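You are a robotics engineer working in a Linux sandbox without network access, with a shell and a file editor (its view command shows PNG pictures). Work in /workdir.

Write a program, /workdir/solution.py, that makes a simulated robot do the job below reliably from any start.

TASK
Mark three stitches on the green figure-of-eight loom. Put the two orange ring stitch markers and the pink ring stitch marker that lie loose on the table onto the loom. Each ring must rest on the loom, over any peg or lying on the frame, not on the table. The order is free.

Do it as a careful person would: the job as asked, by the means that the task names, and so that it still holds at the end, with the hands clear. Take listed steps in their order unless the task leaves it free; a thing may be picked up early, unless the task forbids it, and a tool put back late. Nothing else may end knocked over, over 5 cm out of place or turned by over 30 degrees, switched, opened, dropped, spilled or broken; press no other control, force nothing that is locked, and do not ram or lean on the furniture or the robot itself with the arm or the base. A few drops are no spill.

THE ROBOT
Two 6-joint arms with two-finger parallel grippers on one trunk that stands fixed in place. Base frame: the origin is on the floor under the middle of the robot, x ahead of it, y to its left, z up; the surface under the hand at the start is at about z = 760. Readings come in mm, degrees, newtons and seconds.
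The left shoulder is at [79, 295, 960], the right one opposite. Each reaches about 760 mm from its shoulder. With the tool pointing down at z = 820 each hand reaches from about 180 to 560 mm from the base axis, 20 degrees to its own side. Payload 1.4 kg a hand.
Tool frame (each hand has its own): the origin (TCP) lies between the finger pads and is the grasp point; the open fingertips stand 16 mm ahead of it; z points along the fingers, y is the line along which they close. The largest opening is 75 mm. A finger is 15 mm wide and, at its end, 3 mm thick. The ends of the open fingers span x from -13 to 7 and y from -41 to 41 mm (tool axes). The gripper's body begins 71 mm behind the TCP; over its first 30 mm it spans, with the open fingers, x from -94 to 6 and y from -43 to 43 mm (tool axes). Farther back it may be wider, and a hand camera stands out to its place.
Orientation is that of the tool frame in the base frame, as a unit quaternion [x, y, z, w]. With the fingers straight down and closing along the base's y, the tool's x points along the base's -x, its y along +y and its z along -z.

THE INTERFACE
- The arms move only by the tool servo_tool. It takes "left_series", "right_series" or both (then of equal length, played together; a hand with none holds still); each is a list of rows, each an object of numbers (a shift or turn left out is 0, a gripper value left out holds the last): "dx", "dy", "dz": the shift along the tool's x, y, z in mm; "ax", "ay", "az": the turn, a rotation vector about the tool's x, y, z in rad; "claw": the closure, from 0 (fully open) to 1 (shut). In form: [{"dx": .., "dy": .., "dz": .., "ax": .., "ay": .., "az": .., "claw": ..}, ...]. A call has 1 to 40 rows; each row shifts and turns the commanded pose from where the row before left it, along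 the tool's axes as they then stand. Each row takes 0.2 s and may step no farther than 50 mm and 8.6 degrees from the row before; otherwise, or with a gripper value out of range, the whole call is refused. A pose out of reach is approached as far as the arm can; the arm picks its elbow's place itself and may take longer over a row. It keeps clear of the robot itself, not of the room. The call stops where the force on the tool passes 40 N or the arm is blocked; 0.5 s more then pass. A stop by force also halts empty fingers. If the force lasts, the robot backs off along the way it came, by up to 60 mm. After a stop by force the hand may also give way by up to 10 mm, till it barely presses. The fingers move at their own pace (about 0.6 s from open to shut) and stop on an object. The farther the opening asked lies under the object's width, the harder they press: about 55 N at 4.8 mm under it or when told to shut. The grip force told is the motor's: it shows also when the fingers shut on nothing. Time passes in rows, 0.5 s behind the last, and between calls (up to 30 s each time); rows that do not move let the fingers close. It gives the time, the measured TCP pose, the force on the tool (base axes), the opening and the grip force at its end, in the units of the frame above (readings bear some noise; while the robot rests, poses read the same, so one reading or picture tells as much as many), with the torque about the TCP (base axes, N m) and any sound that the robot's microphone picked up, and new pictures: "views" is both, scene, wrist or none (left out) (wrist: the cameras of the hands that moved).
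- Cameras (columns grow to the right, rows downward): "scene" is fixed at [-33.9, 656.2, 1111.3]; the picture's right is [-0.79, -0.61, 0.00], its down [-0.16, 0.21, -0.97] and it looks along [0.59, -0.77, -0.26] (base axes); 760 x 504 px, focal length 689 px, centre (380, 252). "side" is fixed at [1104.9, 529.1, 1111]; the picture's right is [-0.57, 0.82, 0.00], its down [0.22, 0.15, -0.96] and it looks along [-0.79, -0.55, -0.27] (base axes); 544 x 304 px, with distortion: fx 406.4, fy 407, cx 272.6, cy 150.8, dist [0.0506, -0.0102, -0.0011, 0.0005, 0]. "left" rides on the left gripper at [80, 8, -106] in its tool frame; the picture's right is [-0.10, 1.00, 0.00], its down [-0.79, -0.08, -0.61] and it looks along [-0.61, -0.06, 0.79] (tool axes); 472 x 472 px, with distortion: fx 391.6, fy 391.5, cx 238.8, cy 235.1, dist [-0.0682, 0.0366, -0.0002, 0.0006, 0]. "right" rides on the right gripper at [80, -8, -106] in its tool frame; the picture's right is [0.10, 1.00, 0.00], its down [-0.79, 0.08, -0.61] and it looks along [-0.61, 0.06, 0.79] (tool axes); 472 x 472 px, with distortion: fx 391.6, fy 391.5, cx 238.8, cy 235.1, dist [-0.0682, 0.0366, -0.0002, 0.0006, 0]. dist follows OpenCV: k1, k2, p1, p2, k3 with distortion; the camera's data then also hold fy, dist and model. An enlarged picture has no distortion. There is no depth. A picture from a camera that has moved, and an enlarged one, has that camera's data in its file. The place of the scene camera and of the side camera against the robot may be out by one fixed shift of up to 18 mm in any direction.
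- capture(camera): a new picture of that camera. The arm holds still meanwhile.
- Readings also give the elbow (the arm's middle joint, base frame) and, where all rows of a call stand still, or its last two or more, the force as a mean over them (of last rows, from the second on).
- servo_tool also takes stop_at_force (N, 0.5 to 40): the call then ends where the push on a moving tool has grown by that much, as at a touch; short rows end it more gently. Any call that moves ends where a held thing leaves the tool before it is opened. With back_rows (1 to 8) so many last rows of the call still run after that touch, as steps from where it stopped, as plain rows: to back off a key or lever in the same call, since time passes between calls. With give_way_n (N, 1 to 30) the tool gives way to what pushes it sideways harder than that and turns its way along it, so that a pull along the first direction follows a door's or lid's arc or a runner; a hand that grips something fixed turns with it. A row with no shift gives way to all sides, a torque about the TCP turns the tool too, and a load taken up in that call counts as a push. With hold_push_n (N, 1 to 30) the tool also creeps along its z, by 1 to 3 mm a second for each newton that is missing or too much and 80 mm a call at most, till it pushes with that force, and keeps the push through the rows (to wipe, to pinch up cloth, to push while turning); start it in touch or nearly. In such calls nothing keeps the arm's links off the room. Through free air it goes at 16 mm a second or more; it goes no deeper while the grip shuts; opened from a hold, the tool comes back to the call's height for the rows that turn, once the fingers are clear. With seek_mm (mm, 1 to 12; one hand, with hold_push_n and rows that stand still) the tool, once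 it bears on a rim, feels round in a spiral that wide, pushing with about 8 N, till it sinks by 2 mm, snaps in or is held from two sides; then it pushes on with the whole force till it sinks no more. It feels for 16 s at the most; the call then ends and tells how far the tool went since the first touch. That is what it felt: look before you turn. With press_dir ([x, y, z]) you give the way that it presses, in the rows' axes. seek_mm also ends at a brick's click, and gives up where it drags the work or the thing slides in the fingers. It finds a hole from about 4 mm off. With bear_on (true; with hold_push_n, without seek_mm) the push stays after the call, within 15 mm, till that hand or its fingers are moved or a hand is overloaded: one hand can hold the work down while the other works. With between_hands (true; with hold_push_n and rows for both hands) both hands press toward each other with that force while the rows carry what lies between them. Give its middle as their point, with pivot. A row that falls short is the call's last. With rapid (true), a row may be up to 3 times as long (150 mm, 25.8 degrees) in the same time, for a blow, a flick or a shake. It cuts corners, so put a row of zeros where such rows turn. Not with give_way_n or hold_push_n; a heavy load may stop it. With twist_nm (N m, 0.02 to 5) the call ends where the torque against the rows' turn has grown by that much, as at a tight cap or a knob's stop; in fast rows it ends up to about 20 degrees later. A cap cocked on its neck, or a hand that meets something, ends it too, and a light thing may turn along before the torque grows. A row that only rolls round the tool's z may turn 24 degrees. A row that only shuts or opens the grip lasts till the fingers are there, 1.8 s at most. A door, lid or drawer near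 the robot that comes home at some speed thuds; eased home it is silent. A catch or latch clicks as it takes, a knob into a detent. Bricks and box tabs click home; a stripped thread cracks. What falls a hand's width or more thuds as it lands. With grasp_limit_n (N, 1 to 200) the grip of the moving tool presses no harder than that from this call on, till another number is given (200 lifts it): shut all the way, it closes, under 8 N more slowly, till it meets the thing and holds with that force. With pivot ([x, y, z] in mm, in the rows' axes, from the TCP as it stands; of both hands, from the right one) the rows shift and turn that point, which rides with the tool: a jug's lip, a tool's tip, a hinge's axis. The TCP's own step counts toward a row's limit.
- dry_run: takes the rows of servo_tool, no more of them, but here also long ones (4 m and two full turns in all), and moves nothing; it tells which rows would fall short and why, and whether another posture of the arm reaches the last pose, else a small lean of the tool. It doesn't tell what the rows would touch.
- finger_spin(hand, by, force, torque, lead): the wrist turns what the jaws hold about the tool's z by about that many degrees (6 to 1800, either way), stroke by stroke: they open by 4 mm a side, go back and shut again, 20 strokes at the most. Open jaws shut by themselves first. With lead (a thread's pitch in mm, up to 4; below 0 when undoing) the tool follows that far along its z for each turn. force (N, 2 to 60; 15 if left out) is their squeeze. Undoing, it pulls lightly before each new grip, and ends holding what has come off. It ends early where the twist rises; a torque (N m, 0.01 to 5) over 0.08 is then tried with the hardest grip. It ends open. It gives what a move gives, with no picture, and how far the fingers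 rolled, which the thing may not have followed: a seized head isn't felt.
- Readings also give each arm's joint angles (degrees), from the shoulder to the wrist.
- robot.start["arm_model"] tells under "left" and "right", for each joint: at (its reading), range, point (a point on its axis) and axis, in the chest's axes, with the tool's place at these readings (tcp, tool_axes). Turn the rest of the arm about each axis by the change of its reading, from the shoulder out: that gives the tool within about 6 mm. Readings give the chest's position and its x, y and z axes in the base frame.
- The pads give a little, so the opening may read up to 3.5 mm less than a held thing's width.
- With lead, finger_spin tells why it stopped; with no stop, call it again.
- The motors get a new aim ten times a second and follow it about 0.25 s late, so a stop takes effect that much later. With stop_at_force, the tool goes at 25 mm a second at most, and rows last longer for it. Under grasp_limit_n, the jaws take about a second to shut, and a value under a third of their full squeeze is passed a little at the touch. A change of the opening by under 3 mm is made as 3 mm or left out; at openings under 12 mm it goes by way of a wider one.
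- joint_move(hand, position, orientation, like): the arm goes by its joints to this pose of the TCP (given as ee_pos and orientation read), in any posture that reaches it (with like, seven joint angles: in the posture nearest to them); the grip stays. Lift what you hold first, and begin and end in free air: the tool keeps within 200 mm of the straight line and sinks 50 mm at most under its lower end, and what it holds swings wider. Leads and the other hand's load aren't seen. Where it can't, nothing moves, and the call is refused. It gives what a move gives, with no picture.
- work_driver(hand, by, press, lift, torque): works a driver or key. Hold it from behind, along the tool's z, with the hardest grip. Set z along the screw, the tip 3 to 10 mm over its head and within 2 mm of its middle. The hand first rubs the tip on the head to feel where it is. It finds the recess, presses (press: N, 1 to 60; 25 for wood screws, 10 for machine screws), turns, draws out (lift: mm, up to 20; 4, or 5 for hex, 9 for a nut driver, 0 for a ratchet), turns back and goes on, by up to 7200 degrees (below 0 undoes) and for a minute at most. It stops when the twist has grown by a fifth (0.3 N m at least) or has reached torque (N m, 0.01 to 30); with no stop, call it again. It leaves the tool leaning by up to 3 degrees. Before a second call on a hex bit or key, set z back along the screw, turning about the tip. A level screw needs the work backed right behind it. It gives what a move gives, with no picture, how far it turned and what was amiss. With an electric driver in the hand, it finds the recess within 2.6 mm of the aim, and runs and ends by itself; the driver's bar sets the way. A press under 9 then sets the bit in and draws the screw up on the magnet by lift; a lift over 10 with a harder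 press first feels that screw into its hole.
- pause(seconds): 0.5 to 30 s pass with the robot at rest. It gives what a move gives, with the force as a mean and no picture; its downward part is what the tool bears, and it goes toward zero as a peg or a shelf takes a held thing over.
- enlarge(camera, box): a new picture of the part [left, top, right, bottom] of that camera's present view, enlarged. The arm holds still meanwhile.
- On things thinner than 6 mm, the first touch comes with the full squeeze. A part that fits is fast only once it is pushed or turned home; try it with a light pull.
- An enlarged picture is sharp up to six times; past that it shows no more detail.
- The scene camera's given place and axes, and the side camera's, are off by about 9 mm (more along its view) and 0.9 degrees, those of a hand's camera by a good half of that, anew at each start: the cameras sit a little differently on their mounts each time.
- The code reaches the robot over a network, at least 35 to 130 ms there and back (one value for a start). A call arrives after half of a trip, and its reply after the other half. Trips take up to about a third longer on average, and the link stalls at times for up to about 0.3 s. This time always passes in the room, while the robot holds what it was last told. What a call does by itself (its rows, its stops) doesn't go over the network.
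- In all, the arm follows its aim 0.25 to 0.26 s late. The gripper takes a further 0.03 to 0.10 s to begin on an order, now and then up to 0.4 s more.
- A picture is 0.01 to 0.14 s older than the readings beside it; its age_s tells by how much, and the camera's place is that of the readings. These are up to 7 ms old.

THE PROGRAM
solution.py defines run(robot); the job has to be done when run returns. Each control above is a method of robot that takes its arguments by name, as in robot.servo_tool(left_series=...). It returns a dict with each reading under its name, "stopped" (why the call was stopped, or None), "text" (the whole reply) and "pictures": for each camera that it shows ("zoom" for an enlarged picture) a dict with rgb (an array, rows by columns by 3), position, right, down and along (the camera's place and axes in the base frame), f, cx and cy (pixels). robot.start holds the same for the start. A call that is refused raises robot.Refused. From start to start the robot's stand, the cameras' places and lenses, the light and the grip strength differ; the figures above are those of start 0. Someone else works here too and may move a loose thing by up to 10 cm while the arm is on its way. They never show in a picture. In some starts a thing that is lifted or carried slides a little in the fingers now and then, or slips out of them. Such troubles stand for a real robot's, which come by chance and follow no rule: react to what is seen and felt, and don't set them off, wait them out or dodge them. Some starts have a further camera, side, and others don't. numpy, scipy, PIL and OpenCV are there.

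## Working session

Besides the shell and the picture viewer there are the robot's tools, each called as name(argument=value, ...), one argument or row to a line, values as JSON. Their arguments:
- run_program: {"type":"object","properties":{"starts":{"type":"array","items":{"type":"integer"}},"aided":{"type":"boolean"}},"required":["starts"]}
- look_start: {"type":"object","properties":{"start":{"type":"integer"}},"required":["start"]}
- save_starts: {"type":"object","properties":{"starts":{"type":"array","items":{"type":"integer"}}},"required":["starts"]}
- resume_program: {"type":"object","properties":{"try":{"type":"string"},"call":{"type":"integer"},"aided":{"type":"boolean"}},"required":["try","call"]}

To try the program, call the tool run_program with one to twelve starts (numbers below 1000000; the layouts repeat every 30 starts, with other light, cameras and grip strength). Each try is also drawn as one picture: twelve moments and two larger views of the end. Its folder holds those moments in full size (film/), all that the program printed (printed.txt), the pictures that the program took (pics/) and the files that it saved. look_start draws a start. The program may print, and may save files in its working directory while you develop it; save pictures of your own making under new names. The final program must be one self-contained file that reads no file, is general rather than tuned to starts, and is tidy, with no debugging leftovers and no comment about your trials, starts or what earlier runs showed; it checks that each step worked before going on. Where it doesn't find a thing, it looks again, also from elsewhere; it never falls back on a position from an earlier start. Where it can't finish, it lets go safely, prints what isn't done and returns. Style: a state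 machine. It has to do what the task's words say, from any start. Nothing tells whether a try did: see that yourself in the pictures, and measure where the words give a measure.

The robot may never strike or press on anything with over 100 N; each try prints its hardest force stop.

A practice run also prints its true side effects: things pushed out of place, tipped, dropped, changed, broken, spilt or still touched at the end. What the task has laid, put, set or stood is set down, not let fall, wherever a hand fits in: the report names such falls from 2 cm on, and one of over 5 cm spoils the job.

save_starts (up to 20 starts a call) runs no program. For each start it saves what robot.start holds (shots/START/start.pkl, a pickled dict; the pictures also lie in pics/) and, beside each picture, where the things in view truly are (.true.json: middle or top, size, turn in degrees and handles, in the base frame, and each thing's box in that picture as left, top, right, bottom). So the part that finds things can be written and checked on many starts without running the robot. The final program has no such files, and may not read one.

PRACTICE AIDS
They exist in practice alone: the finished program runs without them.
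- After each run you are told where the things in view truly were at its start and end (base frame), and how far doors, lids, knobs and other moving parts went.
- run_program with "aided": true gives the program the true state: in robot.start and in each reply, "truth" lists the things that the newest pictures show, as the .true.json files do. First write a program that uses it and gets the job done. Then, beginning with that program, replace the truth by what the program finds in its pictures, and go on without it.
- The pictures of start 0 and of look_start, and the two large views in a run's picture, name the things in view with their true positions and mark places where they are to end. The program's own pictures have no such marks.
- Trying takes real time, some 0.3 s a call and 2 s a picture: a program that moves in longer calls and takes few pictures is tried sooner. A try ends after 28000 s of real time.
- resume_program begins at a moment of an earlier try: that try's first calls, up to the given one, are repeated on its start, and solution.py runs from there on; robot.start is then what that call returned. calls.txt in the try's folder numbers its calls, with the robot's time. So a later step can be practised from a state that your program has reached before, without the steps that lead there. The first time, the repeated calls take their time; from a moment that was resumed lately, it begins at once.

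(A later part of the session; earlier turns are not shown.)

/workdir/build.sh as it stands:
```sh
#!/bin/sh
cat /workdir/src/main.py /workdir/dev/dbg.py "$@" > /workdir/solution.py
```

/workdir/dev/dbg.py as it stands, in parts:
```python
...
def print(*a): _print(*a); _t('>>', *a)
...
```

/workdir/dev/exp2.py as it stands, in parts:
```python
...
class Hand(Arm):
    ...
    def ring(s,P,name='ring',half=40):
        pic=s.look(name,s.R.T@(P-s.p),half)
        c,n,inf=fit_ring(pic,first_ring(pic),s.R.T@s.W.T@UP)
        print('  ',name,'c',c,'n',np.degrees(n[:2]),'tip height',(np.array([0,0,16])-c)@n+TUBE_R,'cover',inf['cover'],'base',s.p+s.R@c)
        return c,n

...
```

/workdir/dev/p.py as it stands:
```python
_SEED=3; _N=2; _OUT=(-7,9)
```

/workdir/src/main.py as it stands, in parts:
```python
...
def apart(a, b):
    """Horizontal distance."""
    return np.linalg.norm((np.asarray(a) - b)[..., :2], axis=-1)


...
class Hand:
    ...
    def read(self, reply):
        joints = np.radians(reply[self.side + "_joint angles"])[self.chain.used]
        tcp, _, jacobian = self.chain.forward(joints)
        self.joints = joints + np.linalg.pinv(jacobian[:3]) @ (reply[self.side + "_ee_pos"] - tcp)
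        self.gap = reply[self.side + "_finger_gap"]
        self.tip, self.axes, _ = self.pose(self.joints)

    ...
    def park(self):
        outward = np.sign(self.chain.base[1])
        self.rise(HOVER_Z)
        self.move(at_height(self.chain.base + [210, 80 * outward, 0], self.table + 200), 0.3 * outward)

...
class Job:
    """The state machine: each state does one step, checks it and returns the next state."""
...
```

View /workdir/view/a.png

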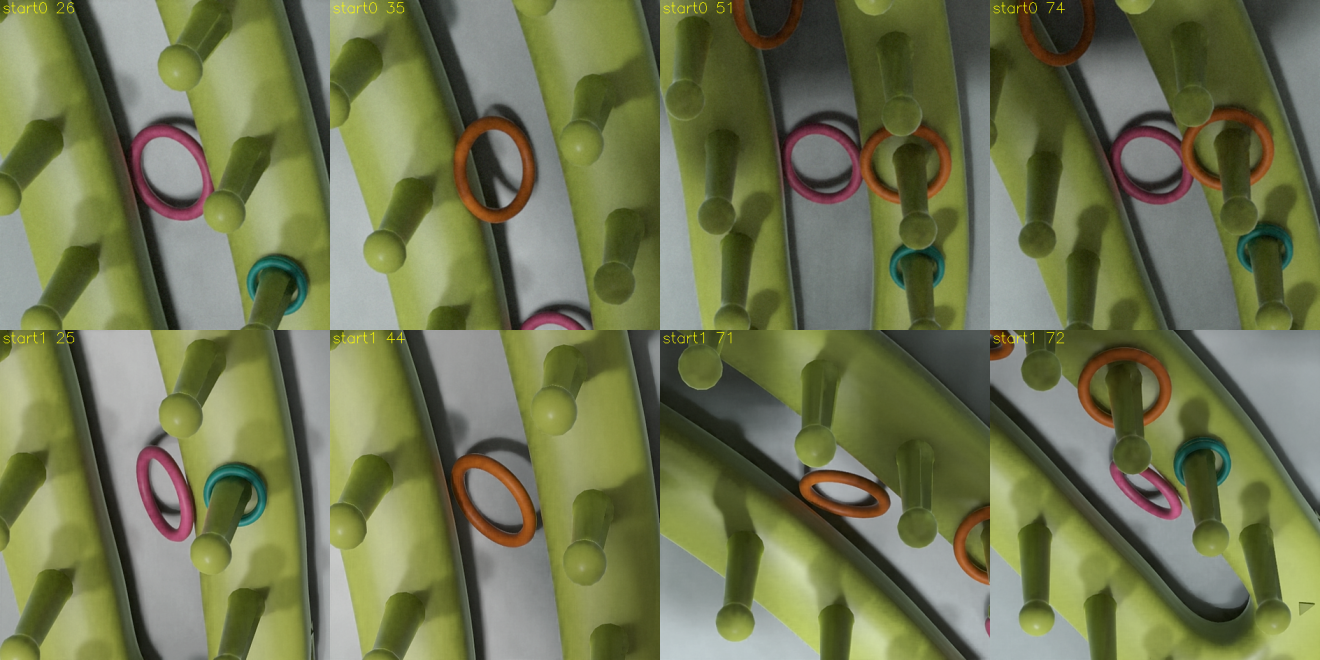

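```bash
cd /workdir && cat > dev/t6.py <<'E'
import re,glob,numpy as np
np.set_printoptions(precision=1,suppress=True,linewidth=200)
over=[];slips=[]
for run in sorted(glob.glob('runs/01[347]*')+glob.glob('runs/02[01]*')):
    L=open(run+'/trace.txt').read().split('\n');first=False;last=None;prev=None
    for i,l in enumerate(L):
        m=re.search(r'plan: \[([^\]]+)\] \(array\(\[([^\]]+)\]\), (-?\d+)',l)
        if m: ring=np.array(m[1].split(),float);peg=np.array(m[2].split(','),float);yaw=np.radians(int(m[3]))
        if re.match(r'[a-z_]+ call',l): st=l.split()[0]
        if l.startswith('carry'): first=True
        m=re.search(r'off ring \[([^\]]+)\]',l)
        if m and first:
            first=False;o=np.array(m[1].split(),float);side=np.array([-np.sin(yaw),np.cos(yaw)]);over.append(o[1]*np.sign((ring-peg)[:2]@side))
        if 'move' in l and 'gap 0.0 STOP' in l or 'move' in l and re.search(r'gap [01]\.\d',l) and st in('lift','carry','thread','lower'):
            side=np.array([-np.sin(yaw),np.cos(yaw)]);side*=np.sign((ring-peg)[:2]@side)
            c=[np.array(m[1].split(),float) for k in L[i:i+18] if (m:=re.search(r'#\d+ ring \[([^\]]+)\]',k))]
            c=min(c,key=lambda c:np.linalg.norm(c[:2]-peg[:2])) if c else peg*np.nan
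            print(run[-11:],st,'from',round((ring-peg)[:2]@side),'nearest ring out',round((c-peg)[:2]@side,1),'z',c[2].round())
over=np.sort(over);print(len(over),'overshoot toward slot: mean',over.mean().round(1),'sd',over.std().round(1),over[-12:])
E
python dev/t6.py
```

```text
Traceback (most recent call last):
  File "/workdir/dev/t6.py", line 13, in <module>
    first=False;o=np.array(m[1].split(),float);side=np.array([-np.sin(yaw),np.cos(yaw)]);over.append(o[1]*np.sign((ring-peg)[:2]@side))
                                                                      ^^^
NameError: name 'yaw' is not defined
```

```bash
cd /workdir && sed -i "s/glob.glob('runs\/01\[347\]\*')/glob.glob('runs\/01[47]*')/; s/first=False;last=None;prev=None/first=False;yaw=None/; s/if m and first:/if m and first and yaw is not None:/; s/        if 'move' in l and 'gap 0.0 STOP' in l or 'move' in l/        if yaw is not None and 'move' in l/" dev/t6.py && python dev/t6.py
```

```text
014_start12 lift from 70 nearest ring out 2.7 z 775.0
/014_start9 carry from 52 nearest ring out 0.5 z 773.0
017_start22 lift from 47 nearest ring out 58.5 z 763.0
020_start24 lift from 48 nearest ring out 79.9 z 762.0
020_start24 carry from 60 nearest ring out 38.4 z 761.0
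020_start24 carry from 76 nearest ring out 1.5 z 774.0
020_start27 carry from 69 nearest ring out 1.3 z 781.0
020_start27 carry from 22 nearest ring out -2.0 z 781.0
020_start28 lift from 70 nearest ring out 2.5 z 775.0
021_start24 lift from 55 nearest ring out 2.1 z 772.0
021_start24 lift from 54 nearest ring out 2.0 z 773.0
021_start24 carry from 63 nearest ring out -0.5 z 773.0
021_start27 carry from 49 nearest ring out 13.6 z 770.0
021_start28 lift from 50 nearest ring out 73.1 z 763.0
80 overshoot toward slot: mean 0.5 sd 1.1 [1.6 1.6 1.6 1.8 1.8 1.9 2.  2.1 2.3 2.4 2.4 2.7]
```

```bash
cd /workdir && cat > dev/shift.py <<'E'


def _hook(job):
    import zlib
    rng = np.random.default_rng(zlib.crc32(job.robot.start['pictures']['left']['rgb'][:4].tobytes()) + _SEED)
    approach, carry, n = Job.approach, Job.carry, [0, 0]
    def bad_approach(self):
        n[0] += 1
        if n[0] in (1, 4):
            a = rng.uniform(0.9, 3.0); d = rng.uniform(35, 100) * np.array([np.cos(a), np.sin(a), 0])
            old = self.ring.centre.copy()
            self.hints = [h + d if apart(h, old) < 12 else h for h in self.hints]
            self.ring.centre = old + d
            print('SHIFT ring belief', d.round())
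        return approach(self)
    def bad_carry(self):
        n[1] += 1
        if n[1] == 2:
            a = rng.uniform(0, 6.28); d = rng.uniform(20, 70) * np.array([np.cos(a), np.sin(a), 0])
            for peg in self.pegs: peg.head = peg.head + d
            self.loom = self.loom + d
            print('SHIFT loom belief', d.round())
        return carry(self)
    bad_approach.__name__, bad_carry.__name__ = 'approach', 'carry'
    Job.approach, Job.carry = bad_approach, bad_carry
E
echo "_SEED=1" > dev/p.py && ./build.sh dev/shift.py dev/p.py && echo built
```

```text
built
```

run_program(
  starts=[0,1,2,6],
  aided=true,
)

```text
start 0: the program ran to its end; ended at 224 s after 208 calls; force stops 0; side effects: none; picture: runs/023_start0/film.png
truly, at the start (base frame, mm): ring stitch marker middle [421.0, 117.0, 761.0], turned -135.0 degrees; serpentine knitting loom middle [491.0, 7.0, 777.0], turned -155.0 degrees; ring stitch marker middle [357.0, 53.0, 761.0], turned -135.0 degrees; ring stitch marker middle [389.0, 85.0, 761.0], turned -135.0 degrees; oval stitch marker middle [369.0, -274.0, 761.0], turned -138.0 degrees; coil stitch marker middle [369.0, -275.0, 761.0], turned -135.0 degrees
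truly, at the end (base frame, mm): ring stitch marker middle [369.0, -26.0, 772.0], turned -134.0 degrees; serpentine knitting loom middle [491.0, 7.0, 777.0], turned -155.0 degrees; ring stitch marker middle [375.0, 11.0, 772.0], turned -126.0 degrees; ring stitch marker middle [399.0, -8.0, 772.0], turned -123.0 degrees; knitted swatch middle [305.0, -464.0, 765.0], its own corners [[298.0, -324.0, 765.0], [168.0, -457.0, 765.0], [309.0, -596.0, 765.0], [439.0, -462.0, 765.0]], 100% lying open; ring stitch marker middle [325.0, -304.0, 761.0], turned -135.0 degrees; coil stitch marker middle [369.0, -275.0, 761.0], turned -135.0 degrees; oval stitch marker middle [369.0, -274.0, 761.0], turned -138.0 degrees; yarn scale middle [152.0, -626.0, 769.0], turned -135.0 degrees; spot key middle [521.0, -490.0, 773.0], slid to -0.0 (shut 0.0, open 1.0); lamp key middle [541.0, -481.0, 773.0], slid to -0.0 (shut 0.0, open 1.0); lamp remote middle [545.0, -478.0, 766.0], turned -154.0 degrees; yarn cake middle [315.0, -753.0, 788.0], turned 100.0 degrees; coil stitch marker middle [392.0, 20.0, 772.0], turned -155.0 degrees
truly, parts that move: spot key slides from 0 (shut) to 1 (open) mm: -0 at the start, -0 to -0 on the way, -0 at the end; lamp key slides from 0 (shut) to 1 (open) mm: -0 at the start, -0 to -0 on the way, -0 at the end
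0 on the loom, 3 to fetch
SHIFT ring belief [-27.  52.   0.]
the ring is not to be seen where it was
0 on the loom, 3 to fetch
pink ring set down over a peg
1 on the loom, 2 to fetch
SHIFT loom belief [33.  3.  0.]
the peg is not where it was
1 on the loom, 2 to fetch
SHIFT ring belief [51. 82.  0.]
the ring is not to be seen where it was
1 on the loom, 2 to fetch
the ring has left the fingers
1 on the loom, 2 to fetch
orange ring set down over a peg
2 on the loom, 1 to fetch
orange ring set down over a peg
3 on the loom, 0 to fetch
done: all three ring markers rest on the loom
calls 208 pics 105 t 224.1

start 1: the program ran to its end; ended at 330 s after 278 calls; force stops 0; side effects: none; picture: runs/023_start1/film.png
truly, at the start (base frame, mm): ring stitch marker middle [421.0, 46.0, 761.0], turned -135.0 degrees; serpentine knitting loom middle [491.0, -64.0, 777.0], turned -155.0 degrees; ring stitch marker middle [357.0, -18.0, 761.0], turned -135.0 degrees; ring stitch marker middle [389.0, 14.0, 761.0], turned -135.0 degrees; coil stitch marker middle [392.0, -51.0, 772.0], turned -155.0 degrees
truly, at the end (base frame, mm): ring stitch marker middle [421.0, 46.0, 761.0], turned -135.0 degrees; serpentine knitting loom middle [491.0, -64.0, 777.0], turned -155.0 degrees; ring stitch marker middle [377.0, -61.0, 772.0], turned -127.0 degrees; ring stitch marker middle [387.0, 12.0, 761.0], turned -129.0 degrees; ring stitch marker middle [325.0, -375.0, 761.0], turned -135.0 degrees; coil stitch marker middle [369.0, -345.0, 761.0], turned -135.0 degrees; oval stitch marker middle [369.0, -345.0, 761.0], turned -138.0 degrees; knitted swatch middle [305.0, -535.0, 765.0], its own corners [[298.0, -394.0, 765.0], [168.0, -528.0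, 765.0], [309.0, -666.0, 765.0], [439.0, -533.0, 765.0]], 100% lying open; spot key middle [521.0, -561.0, 773.0], slid to -0.0 (shut 0.0, open 1.0); lamp key middle [541.0, -552.0, 773.0], slid to -0.0 (shut 0.0, open 1.0); lamp remote middle [545.0, -549.0, 766.0], turned -154.0 degrees; yarn scale middle [152.0, -696.0, 769.0], turned -135.0 degrees; coil stitch marker middle [392.0, -51.0, 772.0], turned -155.0 degrees
truly, parts that move: spot key slides from 0 (shut) to 1 (open) mm: -0 at the start, -0 to -0 on the way, -0 at the end; lamp key slides from 0 (shut) to 1 (open) mm: -0 at the start, -0 to -0 on the way, -0 at the end
0 on the loom, 3 to fetch
SHIFT ring belief [41. 76.  0.]
the ring is not to be seen where it was
0 on the loom, 3 to fetch
pink ring set down over a peg
1 on the loom, 2 to fetch
SHIFT loom belief [ 26. -50.   0.]
carry failed: OutOfReach()
1 on the loom, 2 to fetch
SHIFT ring belief [-30.  74.   0.]
the ring is not to be seen where it was
1 on the loom, 2 to fetch
carry failed: OutOfReach()
1 on the loom, 2 to fetch
carry failed: OutOfReach()
1 on the loom, 2 to fetch
carry failed: OutOfReach()
1 on the loom, 2 to fetch
carry failed: OutOfReach()
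1 on the loom, 2 to fetch
carry failed: OutOfReach()
1 on the loom, 2 to fetch
carry failed: OutOfReach()
1 on the loom, 2 to fetch
carry failed: OutOfReach()
not done: 2 orange ring marker(s) not on the loom
calls 278 pics 122 t 329.7

start 2: the program ran to its end; ended at 217 s after 194 calls; force stops 0; side effects: none; picture: runs/023_start2/film.png
truly, at the start (base frame, mm): ring stitch marker middle [456.0, 81.0, 761.0], turned -135.0 degrees; serpentine knitting loom middle [527.0, -28.0, 777.0], turned -155.0 degrees; ring stitch marker middle [392.0, 18.0, 761.0], turned -135.0 degrees; ring stitch marker middle [424.0, 50.0, 761.0], turned -135.0 degrees; coil stitch marker middle [427.0, -15.0, 772.0], turned -155.0 degrees; oval stitch marker middle [404.0, -309.0, 761.0], turned -138.0 degrees; coil stitch marker middle [404.0, -310.0, 761.0], turned -135.0 degrees; ring stitch marker middle [361.0, -339.0, 761.0], turned -135.0 degrees; knitted swatch middle [340.0, -499.0, 765.0], its own corners [[334.0, -359.0, 765.0], [204.0, -493.0, 765.0], [344.0, -631.0, 765.0], [475.0, -497.0, 765.0]], 100% lying open
truly, at the end (base frame, mm): ring stitch marker middle [525.0, 60.0, 772.0], turned -137.0 degrees; serpentine knitting loom middle [527.0, -28.0, 777.0], turned -155.0 degrees; ring stitch marker middle [412.0, -26.0, 772.0], turned -131.0 degrees; ring stitch marker middle [520.0, 44.0, 772.0], turned -131.0 degrees; coil stitch marker middle [427.0, -15.0, 772.0], turned -155.0 degrees; ring stitch marker middle [361.0, -339.0, 761.0], turned -135.0 degrees; knitted swatch middle [340.0, -499.0, 765.0], its own corners [[334.0, -359.0, 765.0], [204.0, -493.0, 765.0], [344.0, -631.0, 765.0], [475.0, -497.0, 765.0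]], 100% lying open; coil stitch marker middle [404.0, -310.0, 761.0], turned -135.0 degrees; oval stitch marker middle [404.0, -309.0, 761.0], turned -138.0 degrees; yarn scale middle [188.0, -661.0, 769.0], turned -135.0 degrees; loom hook middle [898.0, 100.0, 765.0], turned -57.0 degrees; spot key middle [556.0, -526.0, 773.0], slid to -0.0 (shut 0.0, open 1.0); lamp key middle [576.0, -516.0, 773.0], slid to -0.0 (shut 0.0, open 1.0); lamp remote middle [580.0, -513.0, 766.0], turned -154.0 degrees
truly, parts that move: spot key slides from 0 (shut) to 1 (open) mm: -0 at the start, -0 to -0 on the way, -0 at the end; lamp key slides from 0 (shut) to 1 (open) mm: -0 at the start, -0 to -0 on the way, -0 at the end
0 on the loom, 3 to fetch
SHIFT ring belief [-28.  84.   0.]
the ring is not to be seen where it was
0 on the loom, 3 to fetch
pink ring set down over a peg
1 on the loom, 2 to fetch
SHIFT loom belief [25. 27.  0.]
the peg is not where it was
1 on the loom, 2 to fetch
SHIFT ring belief [-8. 71.  0.]
the ring is not to be seen where it was
1 on the loom, 2 to fetch
orange ring set down over a peg
2 on the loom, 1 to fetch
release failed: OutOfReach()
recover failed: OutOfReach()
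recover failed: OutOfReach()
recover failed: OutOfReach()
recover failed: OutOfReach()
recover failed: OutOfReach()
recover failed: OutOfReach()
recover failed: OutOfReach()
not done: 1 orange ring marker(s) not on the loom
finish failed: OutOfReach()
calls 194 pics 101 t 217.4

start 6: the program ran to its end; ended at 867 s after 727 calls; force stops 0; side effects: loom tipped; loom on the floor; marker on peg on the floor; box marker on the floor; ring marker on the floor; loom was pushed out of place; picture: runs/023_start6/film.png
truly, at the start (base frame, mm): ring stitch marker middle [421.0, 117.0, 761.0], turned -135.0 degrees; serpentine knitting loom middle [491.0, 7.0, 777.0], turned -155.0 degrees; ring stitch marker middle [357.0, 53.0, 761.0], turned -135.0 degrees; ring stitch marker middle [389.0, 85.0, 761.0], turned -135.0 degrees; coil stitch marker middle [392.0, 20.0, 772.0], turned -155.0 degrees
truly, at the end (base frame, mm): 
truly, parts that move: count key slides from 0 (shut) to 1 (open) mm: -0 at the start, -0 to -0 on the way, -0 at the end
0 on the loom, 3 to fetch
SHIFT ring belief [-16.  43.   0.]
the ring is not to be seen where it was
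0 on the loom, 3 to fetch
pink ring set down over a peg
1 on the loom, 2 to fetch
SHIFT loom belief [-8. 30.  0.]
the peg is not where it was
1 on the loom, 2 to fetch
SHIFT ring belief [-6. 95.  0.]
the ring is not to be seen where it was
0 on the loom, 3 to fetch
the ring has left the fingers
1 on the loom, 2 to fetch
orange ring set down over a peg
2 on the loom, 1 to fetch
orange ring set down over a peg
2 on the loom, 1 to fetch
easing the loom away from a ring
1 on the loom, 1 to fetch
changing to the right hand
0 on the loom, 0 to fetch
changing to the left hand
1 on the loom, 0 to fetch
changing to the right hand
2 on the loom, 0 to fetch
changing to the left hand
solution.py:110: RuntimeWarning: overflow encountered in cast
  pixels = pixels.astype(np.float32)
survey failed: Refused('row 1 steps farther than a row can; nothing moved')
survey failed: Refused('row 1 steps farther than a row can; nothing moved')
survey failed: Refused('row 1 steps farther than a row can; nothing moved')
survey failed: Refused('row 1 steps farther than a row can; nothing moved')
survey failed: Refused('row 1 steps farther than a row can; nothing moved')
survey failed: Refused('row 1 steps farther than a row can; nothing moved')
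survey failed: Refused('row 1 steps farther than a row can; nothing moved')
survey failed: Refused('row 1 steps farther than a row can; nothing moved')
not done: 2 orange and 1 pink ring marker(s) not on the loom
finish failed: Refused('row 1 steps farther than a row can; nothing moved')
calls 718 pics 429 t 866.6
```

```bash
cd /workdir && grep -n -E "STOPPED|>>" runs/023_start6/trace.txt | cut -c1-260 | sed -n 1,40p
```

```text
14:>> 0 on the loom, 3 to fetch
22:>> SHIFT ring belief [-16.  43.   0.]
27:>> the ring is not to be seen where it was
37:>> 0 on the loom, 3 to fetch
76:>> pink ring set down over a peg
85:>> 1 on the loom, 2 to fetch
105:>> SHIFT loom belief [-8. 30.  0.]
110:>> the peg is not where it was
126:>> 1 on the loom, 2 to fetch
134:>> SHIFT ring belief [-6. 95.  0.]
139:>> the ring is not to be seen where it was
149:>> 0 on the loom, 3 to fetch
167:   STOPPED stopped in row 6 (left hand): the held thing left the tool; the commanded pose is now the measured one | t: 133.5 ; left_ee_pos: [422.2, 114.0, 819.4] ; left_orientation: [-0.558, 0.83, -0.006, -0.002] ; left_force: [-0.6, 0.1, 0.2] ; left_wrist
170:>> the ring has left the fingers
182:>> 1 on the loom, 2 to fetch
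219:>> orange ring set down over a peg
228:>> 2 on the loom, 1 to fetch
270:>> orange ring set down over a peg
287:>> 2 on the loom, 1 to fetch
291:>> easing the loom away from a ring
405:>> 1 on the loom, 1 to fetch
451:>> changing to the right hand
532:>> 0 on the loom, 0 to fetch
537:>> changing to the left hand
643:>> 1 on the loom, 0 to fetch
648:>> changing to the right hand
728:>> 2 on the loom, 0 to fetch
733:>> changing to the left hand
819:>> survey failed: Refused('row 1 steps farther than a row can; nothing moved')
885:>> survey failed: Refused('row 1 steps farther than a row can; nothing moved')
909:>> survey failed: Refused('row 1 steps farther than a row can; nothing moved')
913:>> survey failed: Refused('row 1 steps farther than a row can; nothing moved')
917:>> survey failed: Refused('row 1 steps farther than a row can; nothing moved')
921:>> survey failed: Refused('row 1 steps farther than a row can; nothing moved')
925:>> survey failed: Refused('row 1 steps farther than a row can; nothing moved')
929:>> survey failed: Refused('row 1 steps farther than a row can; nothing moved')
931:>> not done: 2 orange and 1 pink ring marker(s) not on the loom
932:>> finish failed: Refused('row 1 steps farther than a row can; nothing moved')
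```

View /workdir/runs/023_start6/film.png

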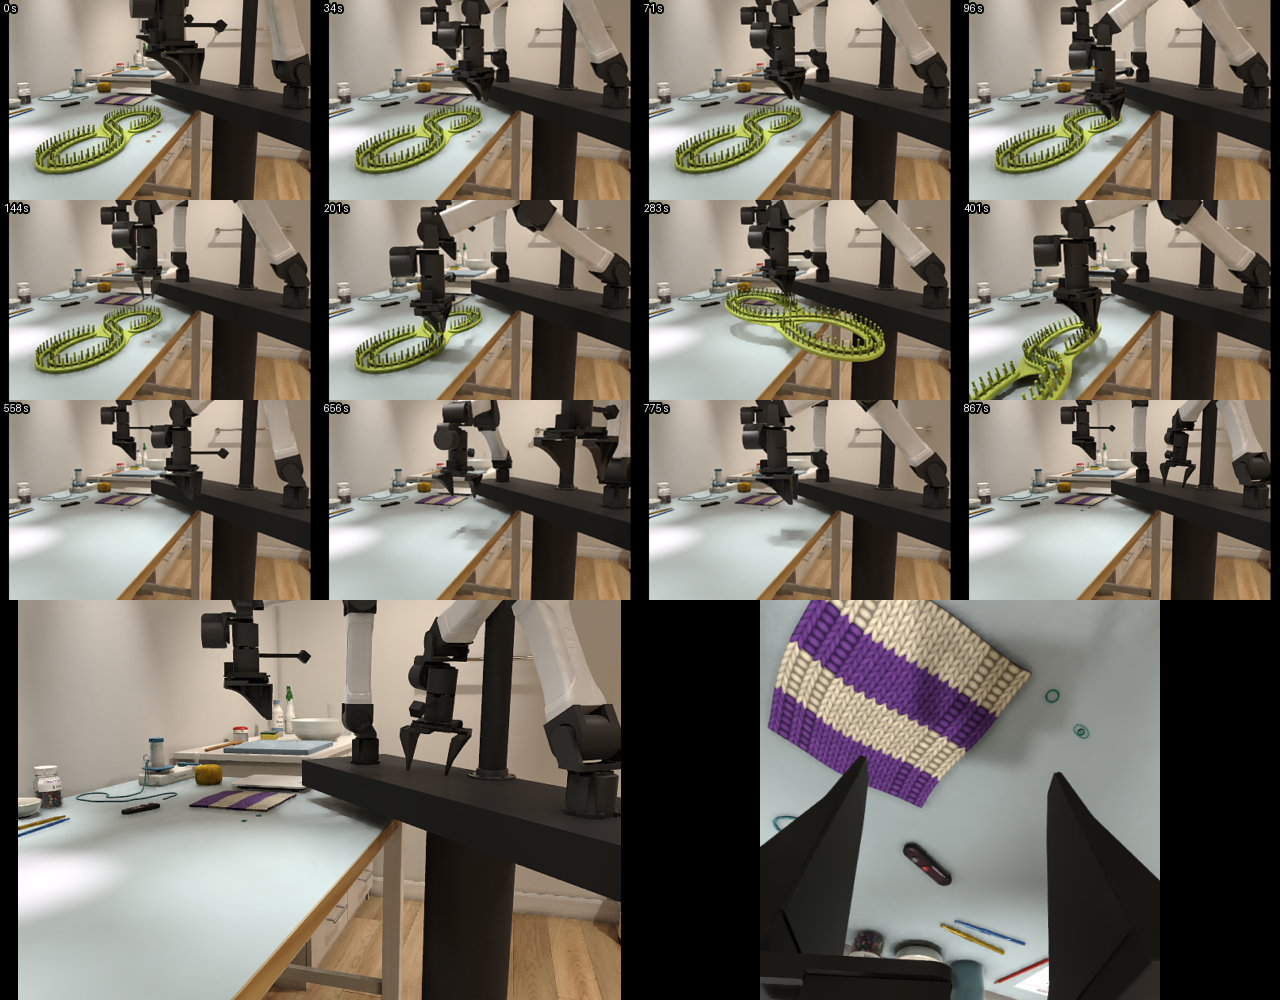

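```bash
cd /workdir && sed -n '140,150p;272,325p' runs/023_start6/trace.txt | cut -c1-215
```

```text
recover call 103 table 761.2 lean [0.83 1.05 0.  ]
begin_round call 103 table 761.2 lean [0.83 1.05 0.  ]
survey call 103 table 761.2 lean [0.83 1.05 0.  ]
   move t=113.7 l to [380.85  73.36 866.15] yaw 67 elb 93 err [ 0.55 -0.96  1.63] tilt [ 0.01 -0.32] F [0.8, 1.3, -1.7] gap 24.0 
   grip 75.0 -> 75.0 0.0
   #56 ring [387.35  82.31 761.91] rel [-11.81   0.46 106.41] n [ 0.35 -0.91] cover 1.00+0.00 orange green 0.00 0.00 [389, 84, 761, 0]
   #57 ring [419.3  115.28 761.68] rel [-54.53 -15.93 106.61] n [ 0.38 -0.91] cover 1.00+0.00 orange green 0.00 0.00 [421, 117, 761, 0]
   #58 ring [381.02  10.33 752.85] rel [ 56.98 -20.39 116.24] n [-25.72   3.91] cover 0.58+0.29 pink green 0.98 0.82 [376, 11, 772, 6]
survey call 109 table 760.8 lean [0.83 0.72 0.  ]
>> 0 on the loom, 3 to fetch
plan call 109 table 760.8 lean [0.83 0.72 0.  ]
survey call 197 table 760.4 lean [0.67 0.39 0.  ]
   move t=215.2 l to [439.18  52.11 865.44] yaw 56 elb 66 err [ 0.04  0.13 -0.51] tilt [ 0.06 -0.2 ] F [2.1, -1.2, -0.9] gap 22.4 
   grip 75.0 -> 75.0 0.1
   #101 ring [486.05  91.7  775.  ] rel [-59.43 -16.39  89.91] n [1.39 6.97] cover 0.87+0.11 orange green 1.00 0.86 [487, 95, 772, 174]
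   #102 ring [510.31 135.97 755.36] rel [-109.7   -11.33  109.41] n [ 4.92 10.05] cover 0.58+0.39 orange green 1.00 0.86 [502, 126, 772, 6]
survey call 202 table 760.4 lean [0.67 0.39 0.  ]
   move t=222.6 l to [477.01 136.46 865.44] yaw -21 elb 44 err [0.49 1.16 0.76] tilt [-0.02  0.08] F [-1.3, -1.1, 0.3] gap 75.0 
   #104 ring [503.32 125.22 772.84] rel [-28.65  -2.19  93.35] n [9.01 0.83] cover 0.87+0.11 orange green 0.99 0.83 [502, 126, 772, 6]
   #105 ring [489.21  93.15 772.56] rel [-27.26 -37.19  93.58] n [8.43 0.46] cover 0.86+0.11 orange green 0.78 0.76 [487, 95, 772, 174]
survey call 206 table 760.4 lean [0.67 0.39 0.  ]
   move t=224.7 l to [459.84 106.34 865.44] yaw -26 elb 47 err [-0.66 -0.39 -3.34] tilt [-0.42  0.16] F [5.6, -2.7, 0.5] gap 75.0 
   #107 ring [487.1   91.77 773.79] rel [-31.98  -0.63  88.06] n [ 7.43 -0.05] cover 0.84+0.12 orange green 0.97 0.87 [487, 95, 772, 174]
   #108 ring [501.11 123.67 774.23] rel [-30.79  34.19  87.62] n [8.63 1.3 ] cover 0.86+0.12 orange green 0.80 0.81 [502, 126, 772, 6]
   #109 ring [377.47  -2.98 760.48] rel [  25.69 -133.51  101.9 ] n [ 0.49 -0.74] cover 0.58+0.26 pink green 0.96 0.68 [376, 11, 772, 6]
survey call 211 table 760.4 lean [0.67 0.39 0.  ]
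>> 2 on the loom, 1 to fetch
plan call 211 table 760.4 lean [0.67 0.39 0.  ]
   plan: [377.47  -2.98 760.48] (array([483.03,  77.03, 793.15]), 74, 0, np.False_) None [([483.0, 77.0], 151, np.False_), ([514.0, 141.0], 183, np.False_), ([485.0, 78.0], 152, np.False_), ([497.0, 111.0], 164, np.
make_room call 211 table 760.4 lean [0.67 0.39 0.  ]
>> easing the loom away from a ring
   grip 0 -> 0.0 0.2
   move t=234.2 l to [340.    -0.87 810.44] yaw -25 elb 75 err [ 0.52 -0.71  1.46] tilt [ 0.07 -0.3 ] F [5.1, -4.0, -0.7] gap 0.0 
   move t=236.2 l to [340.    -0.87 765.44] yaw -24 elb 78 err [ 3.16 -2.   15.06] tilt [ 0.58 -0.64] F [2.9, -2.9, 8.6] gap 0.0 STOP
recover call 214 table 760.4 lean [0.67 0.39 0.  ]
   grip 22.0 -> 0.4 0.1
   move t=244.2 l to [343.02  -2.59 810.44] yaw -24 elb 75 err [-6.78  4.41 -7.93] tilt [-1.67  0.86] F [1.8, -1.1, -3.6] gap 0.6 STOP
begin_round call 216 table 760.4 lean [0.67 0.39 0.  ]
survey call 216 table 760.4 lean [0.67 0.39 0.  ]
   move t=245.7 l to [336.23   1.82 810.44] yaw -24 elb 78 err [-5.09  3.11 -5.43] tilt [-1.29  0.51] F [2.0, -2.8, -2.9] gap 0.8 STOP
   move t=248.5 l to [429.41  83.19 865.44] yaw -24 elb 58 err [-5.7   0.97 -1.99] tilt [-1.4  -0.08] F [-6.3, 3.0, -2.7] gap 1.0 
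   grip 75.0 -> 1.2 0.2
   #111 no ring near [516.61  86.31 761.32] [[548, 199, 844, 179], [452, 99, 852, 11], [558, 232, 844, 1]]
   #112 no ring near [512.61  78.31 761.32] [[548, 199, 844, 179], [452, 99, 852, 11], [557, 233, 843, 1]]
   #113 ring [491.29  91.58 795.94] rel [-60.18  34.27  64.78] n [ 12.15 -21.78] cover 0.43+0.32 pink green 0.79 0.76 [451, 99, 852, 11]
survey call 223 table 760.4 lean [0.67 0.39 0.  ]
   move t=259.3 l to [356.65  16.89 865.44] yaw -44 elb 67 err [-1.58  0.01 -2.74] tilt [-0.11  0.33] F [8.1, -6.5, -1.7] gap 1.6 
   grip 75.0 -> 1.6 0.0
   #115 no ring near [438.47 -19.98 761.32] [[509, 90, 844, 179], [387, 24, 850, 11], [528, 119, 844, 1]]
   #116 no ring near [445.47 -11.98 761.32] [[508, 90, 843, 180], [386, 24, 850, 11], [528, 119, 843, 1]]
   #117 no ring near [435.47 -19.98 761.32] [[508, 91, 843, 180], [387, 24, 850, 11], [527, 120, 843, 1]]
   #118 no ring near [445.47  -8.98 761.32] [[507, 92, 844, 179], [386, 25, 851, 12], [526, 122, 844, 1]]
survey call 230 table 760.4 lean [0.67 0.39 0.  ]
   move t=267.6 l to [476.56 135.77 865.44] yaw -21 elb 44 err [ 0.39 -1.61 -3.04] tilt [-0.55 -0.48] F [-4.8, 1.2, -2.6] gap 1.6 
   grip 75.0 -> 1.8 0.0
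   #120 no ring near [564.32 144.22 761.32] [[581, 264, 841, 178], [500, 152, 853, 13], [586, 299, 841, 3]]
   #121 no ring near [560.32 136.22 761.32] [[580, 264, 841, 178], [500, 152, 853, 13], [585, 299, 840, 3]]
   #122 no ring near [559.32 145.22 761.32] [[580, 265, 840, 177], [500, 152, 853, 14], [584, 300, 840, 3]]
survey call 236 table 760.4 lean [0.67 0.39 0.  ]
   move t=272.9 l to [460.21 104.34 865.44] yaw -27 elb 47 err [-1.43 -3.62  1.16] tilt [-0.09 -0.67] F [1.4, -0.3, -1.8] gap 1.8 
   grip 75.0 -> 1.8 0.0
   #124 no ring near [551.05 101.7  761.32] [[572, 223, 841, 177], [484, 117, 854, 14], [579, 258, 841, 3]]
   #125 no ring near [548.05  91.7  761.32] [[572, 224, 841, 177], [483, 117, 854, 14], [579, 258, 840, 3]]
   #126 no ring near [546.05 102.7  761.32] [[571, 224, 841, 177], [483, 117, 854, 14], [578, 259, 840, 4]]
survey call 242 table 760.4 lean [0.67 0.39 0.  ]
```

```bash
cd /workdir && python dev/showmap.py 023_start6 3 400 58 102 109 55 106 101 && sed -n '800,822p' runs/023_start6/trace.txt | cut -c1-200
```

```text
survey call 618 table 760.4 lean [0.67 0.39 0.  ]
   move t=809.0 l to [422.1   35.42 865.44] yaw -61 elb 22 err [-108.3  -143.13    2.31] tilt [ 1.72 -3.  ] F [1.7, -3.6, 0.3] gap 75.0 STOP
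survey call 620 table 760.4 lean [0.67 0.39 0.  ]
   move t=810.3 l to [466.53 171.59 865.44] yaw -74 elb 21 err [-241.53 -327.59    1.14] tilt [ 1.31 -4.08] F [1.7, -4.2, 0.5] gap 75.0 STOP
survey call 622 table 760.4 lean [0.67 0.39 0.  ]
   move t=811.4 l to [196.31 260.87 865.44] yaw -83 elb 17 err [ -29.29 -440.86    6.19] tilt [ 1.33 -5.87] F [-0.2, 2.1, 0.3] gap 75.0 STOP
survey call 624 table 760.4 lean [0.67 0.39 0.  ]
   move t=815.1 l to [375.46 256.83 865.44] yaw -63 elb 66 err [-116.14 -332.11   -6.41] tilt [ 1.08 -2.53] F [3.6, -5.3, -0.2] gap 75.0 STOP
survey call 627 table 760.4 lean [0.67 0.39 0.  ]
survey call 627 table 760.4 lean [0.67 0.39 0.  ]
   move t=816.9 l to [465.36 256.03 865.44] yaw -84 elb 47 err [-317.3  -411.57    3.35] tilt [ 0.8  -4.55] F [-2.3, 9.5, -0.4] gap 75.0 STOP
survey call 629 table 760.4 lean [0.67 0.39 0.  ]
survey call 629 table 760.4 lean [0.67 0.39 0.  ]
   move t=819.2 l to [285.59 338.14 865.44] yaw -84 elb 47 err [-137.62 -493.78    3.35] tilt [ 0.83 -4.56] F [-1.2, 7.5, -0.7] gap 75.0 STOP
survey call 632 table 760.4 lean [0.67 0.39 0.  ]
survey call 632 table 760.4 lean [0.67 0.39 0.  ]
   move t=820.3 l to [ 196.06 -112.57  865.44] yaw -84 elb 47 err [-48.19 -43.82   3.46] tilt [ 0.84 -4.72] F [0.5, -0.7, 1.0] gap 75.0 STOP
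survey call 634 table 760.4 lean [0.67 0.39 0.  ]
survey call 634 table 760.4 lean [0.67 0.39 0.  ]
>> survey failed: Refused('row 1 steps farther than a row can; nothing moved')
recover call 634 table 760.4 lean [0.67 0.39 0.  ]
begin_round call 634 table 760.4 lean [0.67 0.39 0.  ]
survey call 634 table 760.4 lean [0.67 0.39 0.  ]
```

View /workdir/view/a.png

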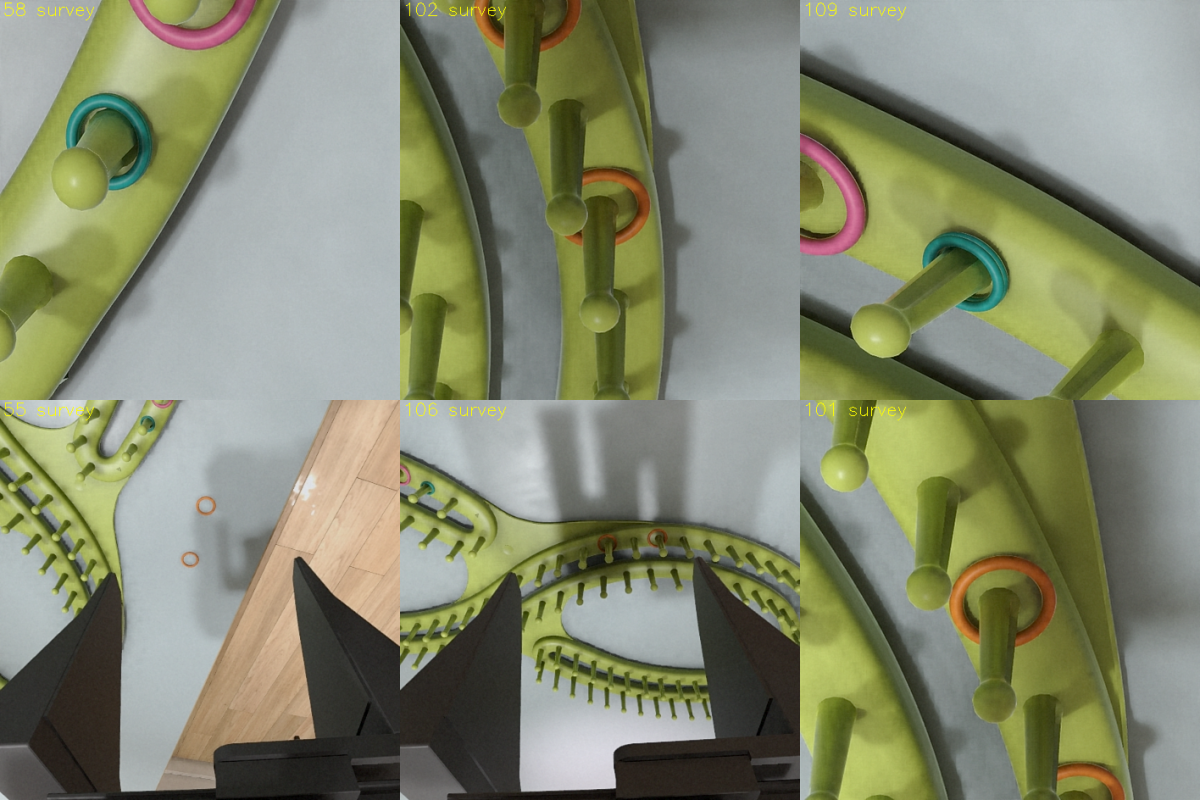

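```bash
cd /workdir && grep -n "   move" runs/023_start6/trace.txt | awk -F'err \\[' '{split($2,a,"]"); n=split(a[1],b," "); m=0; for(i=1;i<=n;i++){v=b[i]<0?-b[i]:b[i]; if(v>m)m=v}; if(m>12||p>12) print $0; p=m}' | cut -c1-150 | sed -n 1,24p; ls runs/023_start6; sed -n '605,612p' runs/023_start6/calls.txt | cut -c1-250
cat > dev/t7.py <<'E'
import re,glob,numpy as np,ast
rows=[]
for run in sorted(glob.glob('runs/0[12]*')):
    try: L=open(run+'/trace.txt').read().split('\n')
    except: continue
    for i,l in enumerate(L):
        if run.endswith('023_start6') and i>291: break
        m=re.match(r'([a-z_]+) call \d+ table ([\d.]+)',l)
        if m: st=m[1]; table=float(m[2])
        m=re.search(r'#(\d+) ring \[([^\]]+)\].* n \[([^\]]+)\] cover ([\d.]+)\+?([\d.]*) \w+ green ([\d.]+) ([\d.]+) (\[.*\])',l)
        if m and st=='survey':
            c=np.array(m[2].split(),float);t=ast.literal_eval(m[8]);n=np.radians(np.hypot(*np.array(m[3].split(),float)))
            if np.linalg.norm(c[:2]-t[:2])<22 and (float(m[6])+float(m[7])>0.3 or t[2]>768):
                rows.append((t[2]>=770,float(m[6]),float(m[7]),round(c[2]-table-6*min(n,1)-.88,1),float(m[4]),m[5],t[2],run[-11:],m[1]))
on=[r for r in rows if r[0]];off=[r for r in rows if not r[0]]
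print(len(on),len(off))
print('off, greenest');[print(r) for r in sorted(off,key=lambda r:-r[1]-r[2])[:8]]
print('off, best score');[print(r) for r in sorted(off,key=lambda r:-r[3]-6*(r[1]+r[2]))[:4]]
print('on, worst score');[print(r) for r in sorted(on,key=lambda r:r[3]+6*(r[1]+r[2]))[:10]]
E
python dev/t7.py
```

```text
294:   move t=236.2 l to [340.    -0.87 765.44] yaw -24 elb 78 err [ 3.16 -2.   15.06] tilt [ 0.58 -0.64] F [2.9, -2.9, 8.6] gap 0.0 STOP
297:   move t=244.2 l to [343.02  -2.59 810.44] yaw -24 elb 75 err [-6.78  4.41 -7.93] tilt [-1.67  0.86] F [1.8, -1.1, -3.6] gap 0.6 STOP
409:   move t=366.6 l to [520.79 315.63 830.44] yaw -5 elb 41 err [ 2.59  5.76 13.22] tilt [1.03 1.38] F [-2.8, -0.5, 0.4] gap 2.8 STOP
414:   move t=371.4 l to [465.77 320.39 830.44] yaw -6 elb 73 err [10.14 -1.79  7.14] tilt [ 2.58 -0.47] F [9.4, 0.2, -0.4] gap 2.8 STOP
429:   move t=386.2 l to [552.58 375.1  830.44] yaw -59 elb 33 err [-30.31  19.63   9.45] tilt [-5.95  2.77] F [3.3, 3.0, 1.8] gap 0.2 STOP
434:   move t=391.6 l to [446.5  229.52 830.44] yaw -59 elb 84 err [2.31 2.42 2.23] tilt [0.74 0.48] F [6.8, -0.6, -3.5] gap 1.8 
759:   move t=757.5 l to [388.44  23.62 865.44] yaw -113 elb 66 err [  3.6  -13.07  -0.15] tilt [ 0.14 -0.19] F [1.2, -1.7, -0.6] gap 75.0 STOP
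761:   move t=762.2 l to [292.51  92.09 865.44] yaw -43 elb 98 err [  5.69 -11.27   1.76] tilt [0.01 0.09] F [2.7, -3.0, 0.6] gap 75.0 STOP
774:   move t=778.6 l to [288.65 176.59 865.44] yaw -29 elb 112 err [  7.07 -12.38   1.06] tilt [0.06 0.  ] F [2.6, -2.4, 0.3] gap 75.0 STOP
778:   move t=783.6 l to [210.74   8.47 865.44] yaw -63 elb 93 err [ 2.86 -9.89 -0.04] tilt [0.01 0.3 ] F [-2.3, 3.8, -1.1] gap 75.0 STOP
793:   move t=805.1 l to [492.77 101.66 865.44] yaw -60 elb 25 err [-180.96 -202.69    4.09] tilt [ 1.07 -1.97] F [-4.0, 6.4, -2.5] gap 75.0 STOP
795:   move t=806.0 l to [285.68 258.17 865.44] yaw -60 elb 25 err [  25.19 -358.73    2.79] tilt [ 0.92 -1.71] F [-5.8, 9.8, -1.2] gap 75.0 STOP
797:   move t=807.0 l to [213.21 -80.4  865.44] yaw -60 elb 26 err [ 95.1  -17.12  -0.52] tilt [ 0.36 -0.82] F [-5.1, 8.2, -2.0] gap 75.0 STOP
799:   move t=808.0 l to [346.51 -39.1  865.44] yaw -60 elb 25 err [-34.81 -60.47  -1.51] tilt [ 0.69 -1.39] F [-1.8, 2.6, -0.3] gap 75.0 STOP
801:   move t=809.0 l to [422.1   35.42 865.44] yaw -61 elb 22 err [-108.3  -143.13    2.31] tilt [ 1.72 -3.  ] F [1.7, -3.6, 0.3] gap 75.0 STOP
803:   move t=810.3 l to [466.53 171.59 865.44] yaw -74 elb 21 err [-241.53 -327.59    1.14] tilt [ 1.31 -4.08] F [1.7, -4.2, 0.5] gap 75.0 STOP
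805:   move t=811.4 l to [196.31 260.87 865.44] yaw -83 elb 17 err [ -29.29 -440.86    6.19] tilt [ 1.33 -5.87] F [-0.2, 2.1, 0.3] gap 75.0 STOP
807:   move t=815.1 l to [375.46 256.83 865.44] yaw -63 elb 66 err [-116.14 -332.11   -6.41] tilt [ 1.08 -2.53] F [3.6, -5.3, -0.2] gap 75.0 STOP
810:   move t=816.9 l to [465.36 256.03 865.44] yaw -84 elb 47 err [-317.3  -411.57    3.35] tilt [ 0.8  -4.55] F [-2.3, 9.5, -0.4] gap 75.0 STOP
813:   move t=819.2 l to [285.59 338.14 865.44] yaw -84 elb 47 err [-137.62 -493.78    3.35] tilt [ 0.83 -4.56] F [-1.2, 7.5, -0.7] gap 75.0 STOP
816:   move t=820.3 l to [ 196.06 -112.57  865.44] yaw -84 elb 47 err [-48.19 -43.82   3.46] tilt [ 0.84 -4.72] F [0.5, -0.7, 1.0] gap 75.0 STOP
823:   move t=821.5 l to [311.14 101.55 865.44] yaw -84 elb 47 err [-163.27 -257.83    3.36] tilt [ 0.84 -4.71] F [0.1, -1.4, 1.5] gap 75.0 STOP
825:   move t=822.4 l to [356.65  16.89 865.44] yaw -84 elb 47 err [-208.78 -173.17    3.36] tilt [ 0.84 -4.71] F [-0.1, -0.9, 1.0] gap 75.0 STOP
827:   move t=823.2 l to [476.56 135.77 865.44] yaw -84 elb 47 err [-328.68 -292.05    3.26] tilt [ 0.84 -4.7 ] F [0.2, -0.4, 1.7] gap 75.0 STOP
calls.txt
film
film.png
log.pkl
pics
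printed.txt
solution.py
trace.txt
605 795.1 s enlarge
606 799.1 s servo_tool
607 799.1 s capture
608 799.3 s enlarge
609 804.0 s servo_tool
610 804.0 s capture
611 805.1 s servo_tool
612 805.1 s capture
215 75
off, greenest
(False, 0.82, 0.87, np.float64(15.2), 0.83, '0.12', 765.0, '016_start15', '211')
(False, 0.52, 0.46, np.float64(5.0), 0.87, '0.00', 766, '018_start13', '72')
(False, 0.52, 0.46, np.float64(4.0), 0.88, '0.00', 766, '018_start13', '93')
(False, 0.71, 0.19, np.float64(0.3), 0.72, '0.24', 765, '018_start13', '127')
(False, 0.7, 0.18, np.float64(0.1), 0.71, '0.24', 765, '018_start13', '137')
(False, 0.3, 0.52, np.float64(2.5), 0.84, '0.12', 765, '/022_start0', '85')
(False, 0.63, 0.18, np.float64(-4.1), 0.7, '0.28', 765.0, '016_start13', '211')
(False, 0.61, 0.2, np.float64(-3.5), 0.69, '0.28', 765.0, '016_start13', '216')
off, best score
(False, 0.82, 0.87, np.float64(15.2), 0.83, '0.12', 765.0, '016_start15', '211')
(False, 0.52, 0.46, np.float64(5.0), 0.87, '0.00', 766, '018_start13', '72')
(False, 0.32, 0.41, np.float64(5.5), 0.93, '0.00', 766.0, '016_start15', '67')
(False, 0.52, 0.46, np.float64(4.0), 0.88, '0.00', 766, '018_start13', '93')
on, worst score
(True, 0.98, 0.82, np.float64(-12.0), 0.58, '0.29', 772, '/023_start6', '58')
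(True, 0.0, 0.1, np.float64(-1.7), 0.81, '', 772.0, '/011_start1', '103')
(True, 1.0, 0.86, np.float64(-7.1), 0.58, '0.39', 772, '/023_start6', '102')
(True, 0.96, 0.68, np.float64(-0.9), 0.58, '0.26', 772, '/023_start6', '109')
(True, 0.94, 0.64, np.float64(3.2), 0.58, '0.11', 772, '019_start13', '118')
(True, 1.0, 0.74, np.float64(5.9), 0.76, '0.17', 772, '/022_start0', '76')
(True, 1.0, 0.74, np.float64(6.6), 0.71, '0.16', 772, '/022_start0', '106')
(True, 0.67, 0.63, np.float64(10.2), 0.88, '0.10', 772, '/023_start1', '51')
(True, 1.0, 0.76, np.float64(7.5), 0.72, '0.21', 772, '/022_start0', '53')
(True, 0.76, 0.71, np.float64(9.4), 0.87, '0.11', 772, '/022_start1', '100')
```

```bash
cd /workdir && sed -n '788,794p' runs/023_start6/trace.txt | cut -c1-150; cat > dev/short.py <<'E'


def run(robot):
    job = Job(robot); h = job.hand; job.idle.park()
    def go(rows, tag):
        r = robot.servo_tool(left_series=rows)
        print(tag, 'stopped=', r['stopped'], '| keys', [k for k in r if not k.startswith(('left_', 'right_', 'chest'))], '|', r['text'].split('\nt:')[0][:330], '|', r['t'], r['left_ee_pos'], r['left_joint angles'])
    go([{'dx': -30}] * 14, 'out')
    go([{'dx': 20}] * 2, 'back 40')
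    go([{'dx': 20}] * 5, 'back 100')
    go([{'dx': 20}] * 5, 'back 100')
    go([{'dx': 15, 'dy': -30, 'dz': 4}] * 17, 'across')
    go([{'dy': 20}] * 2, 'back 40')
    go([{'dy': 20}] * 5, 'back 100')
E
cat src/main.py dev/short.py > solution.py
```

```text
   move t=799.1 l to [377.24 173.57 865.44] yaw -22 elb 90 err [  5.15 -10.96  -0.15] tilt [-0.04  0.4 ] F [-5.3, 1.4, 0.6] gap 75.0 STOP
   #377 no ring near [362.96 208.92 761.32] []
survey call 608 table 760.4 lean [0.67 0.39 0.  ]
   move t=804.0 l to [298.73 -82.67 865.44] yaw -59 elb 32 err [  1.29 -11.67   0.96] tilt [ 0.07 -0.17] F [-3.5, 7.8, -1.8] gap 75.0 STOP
survey call 610 table 760.4 lean [0.67 0.39 0.  ]
   move t=805.1 l to [492.77 101.66 865.44] yaw -60 elb 25 err [-180.96 -202.69    4.09] tilt [ 1.07 -1.97] F [-4.0, 6.4, -2.5] gap 75.0 STOP
survey call 612 table 760.4 lean [0.67 0.39 0.  ]
```

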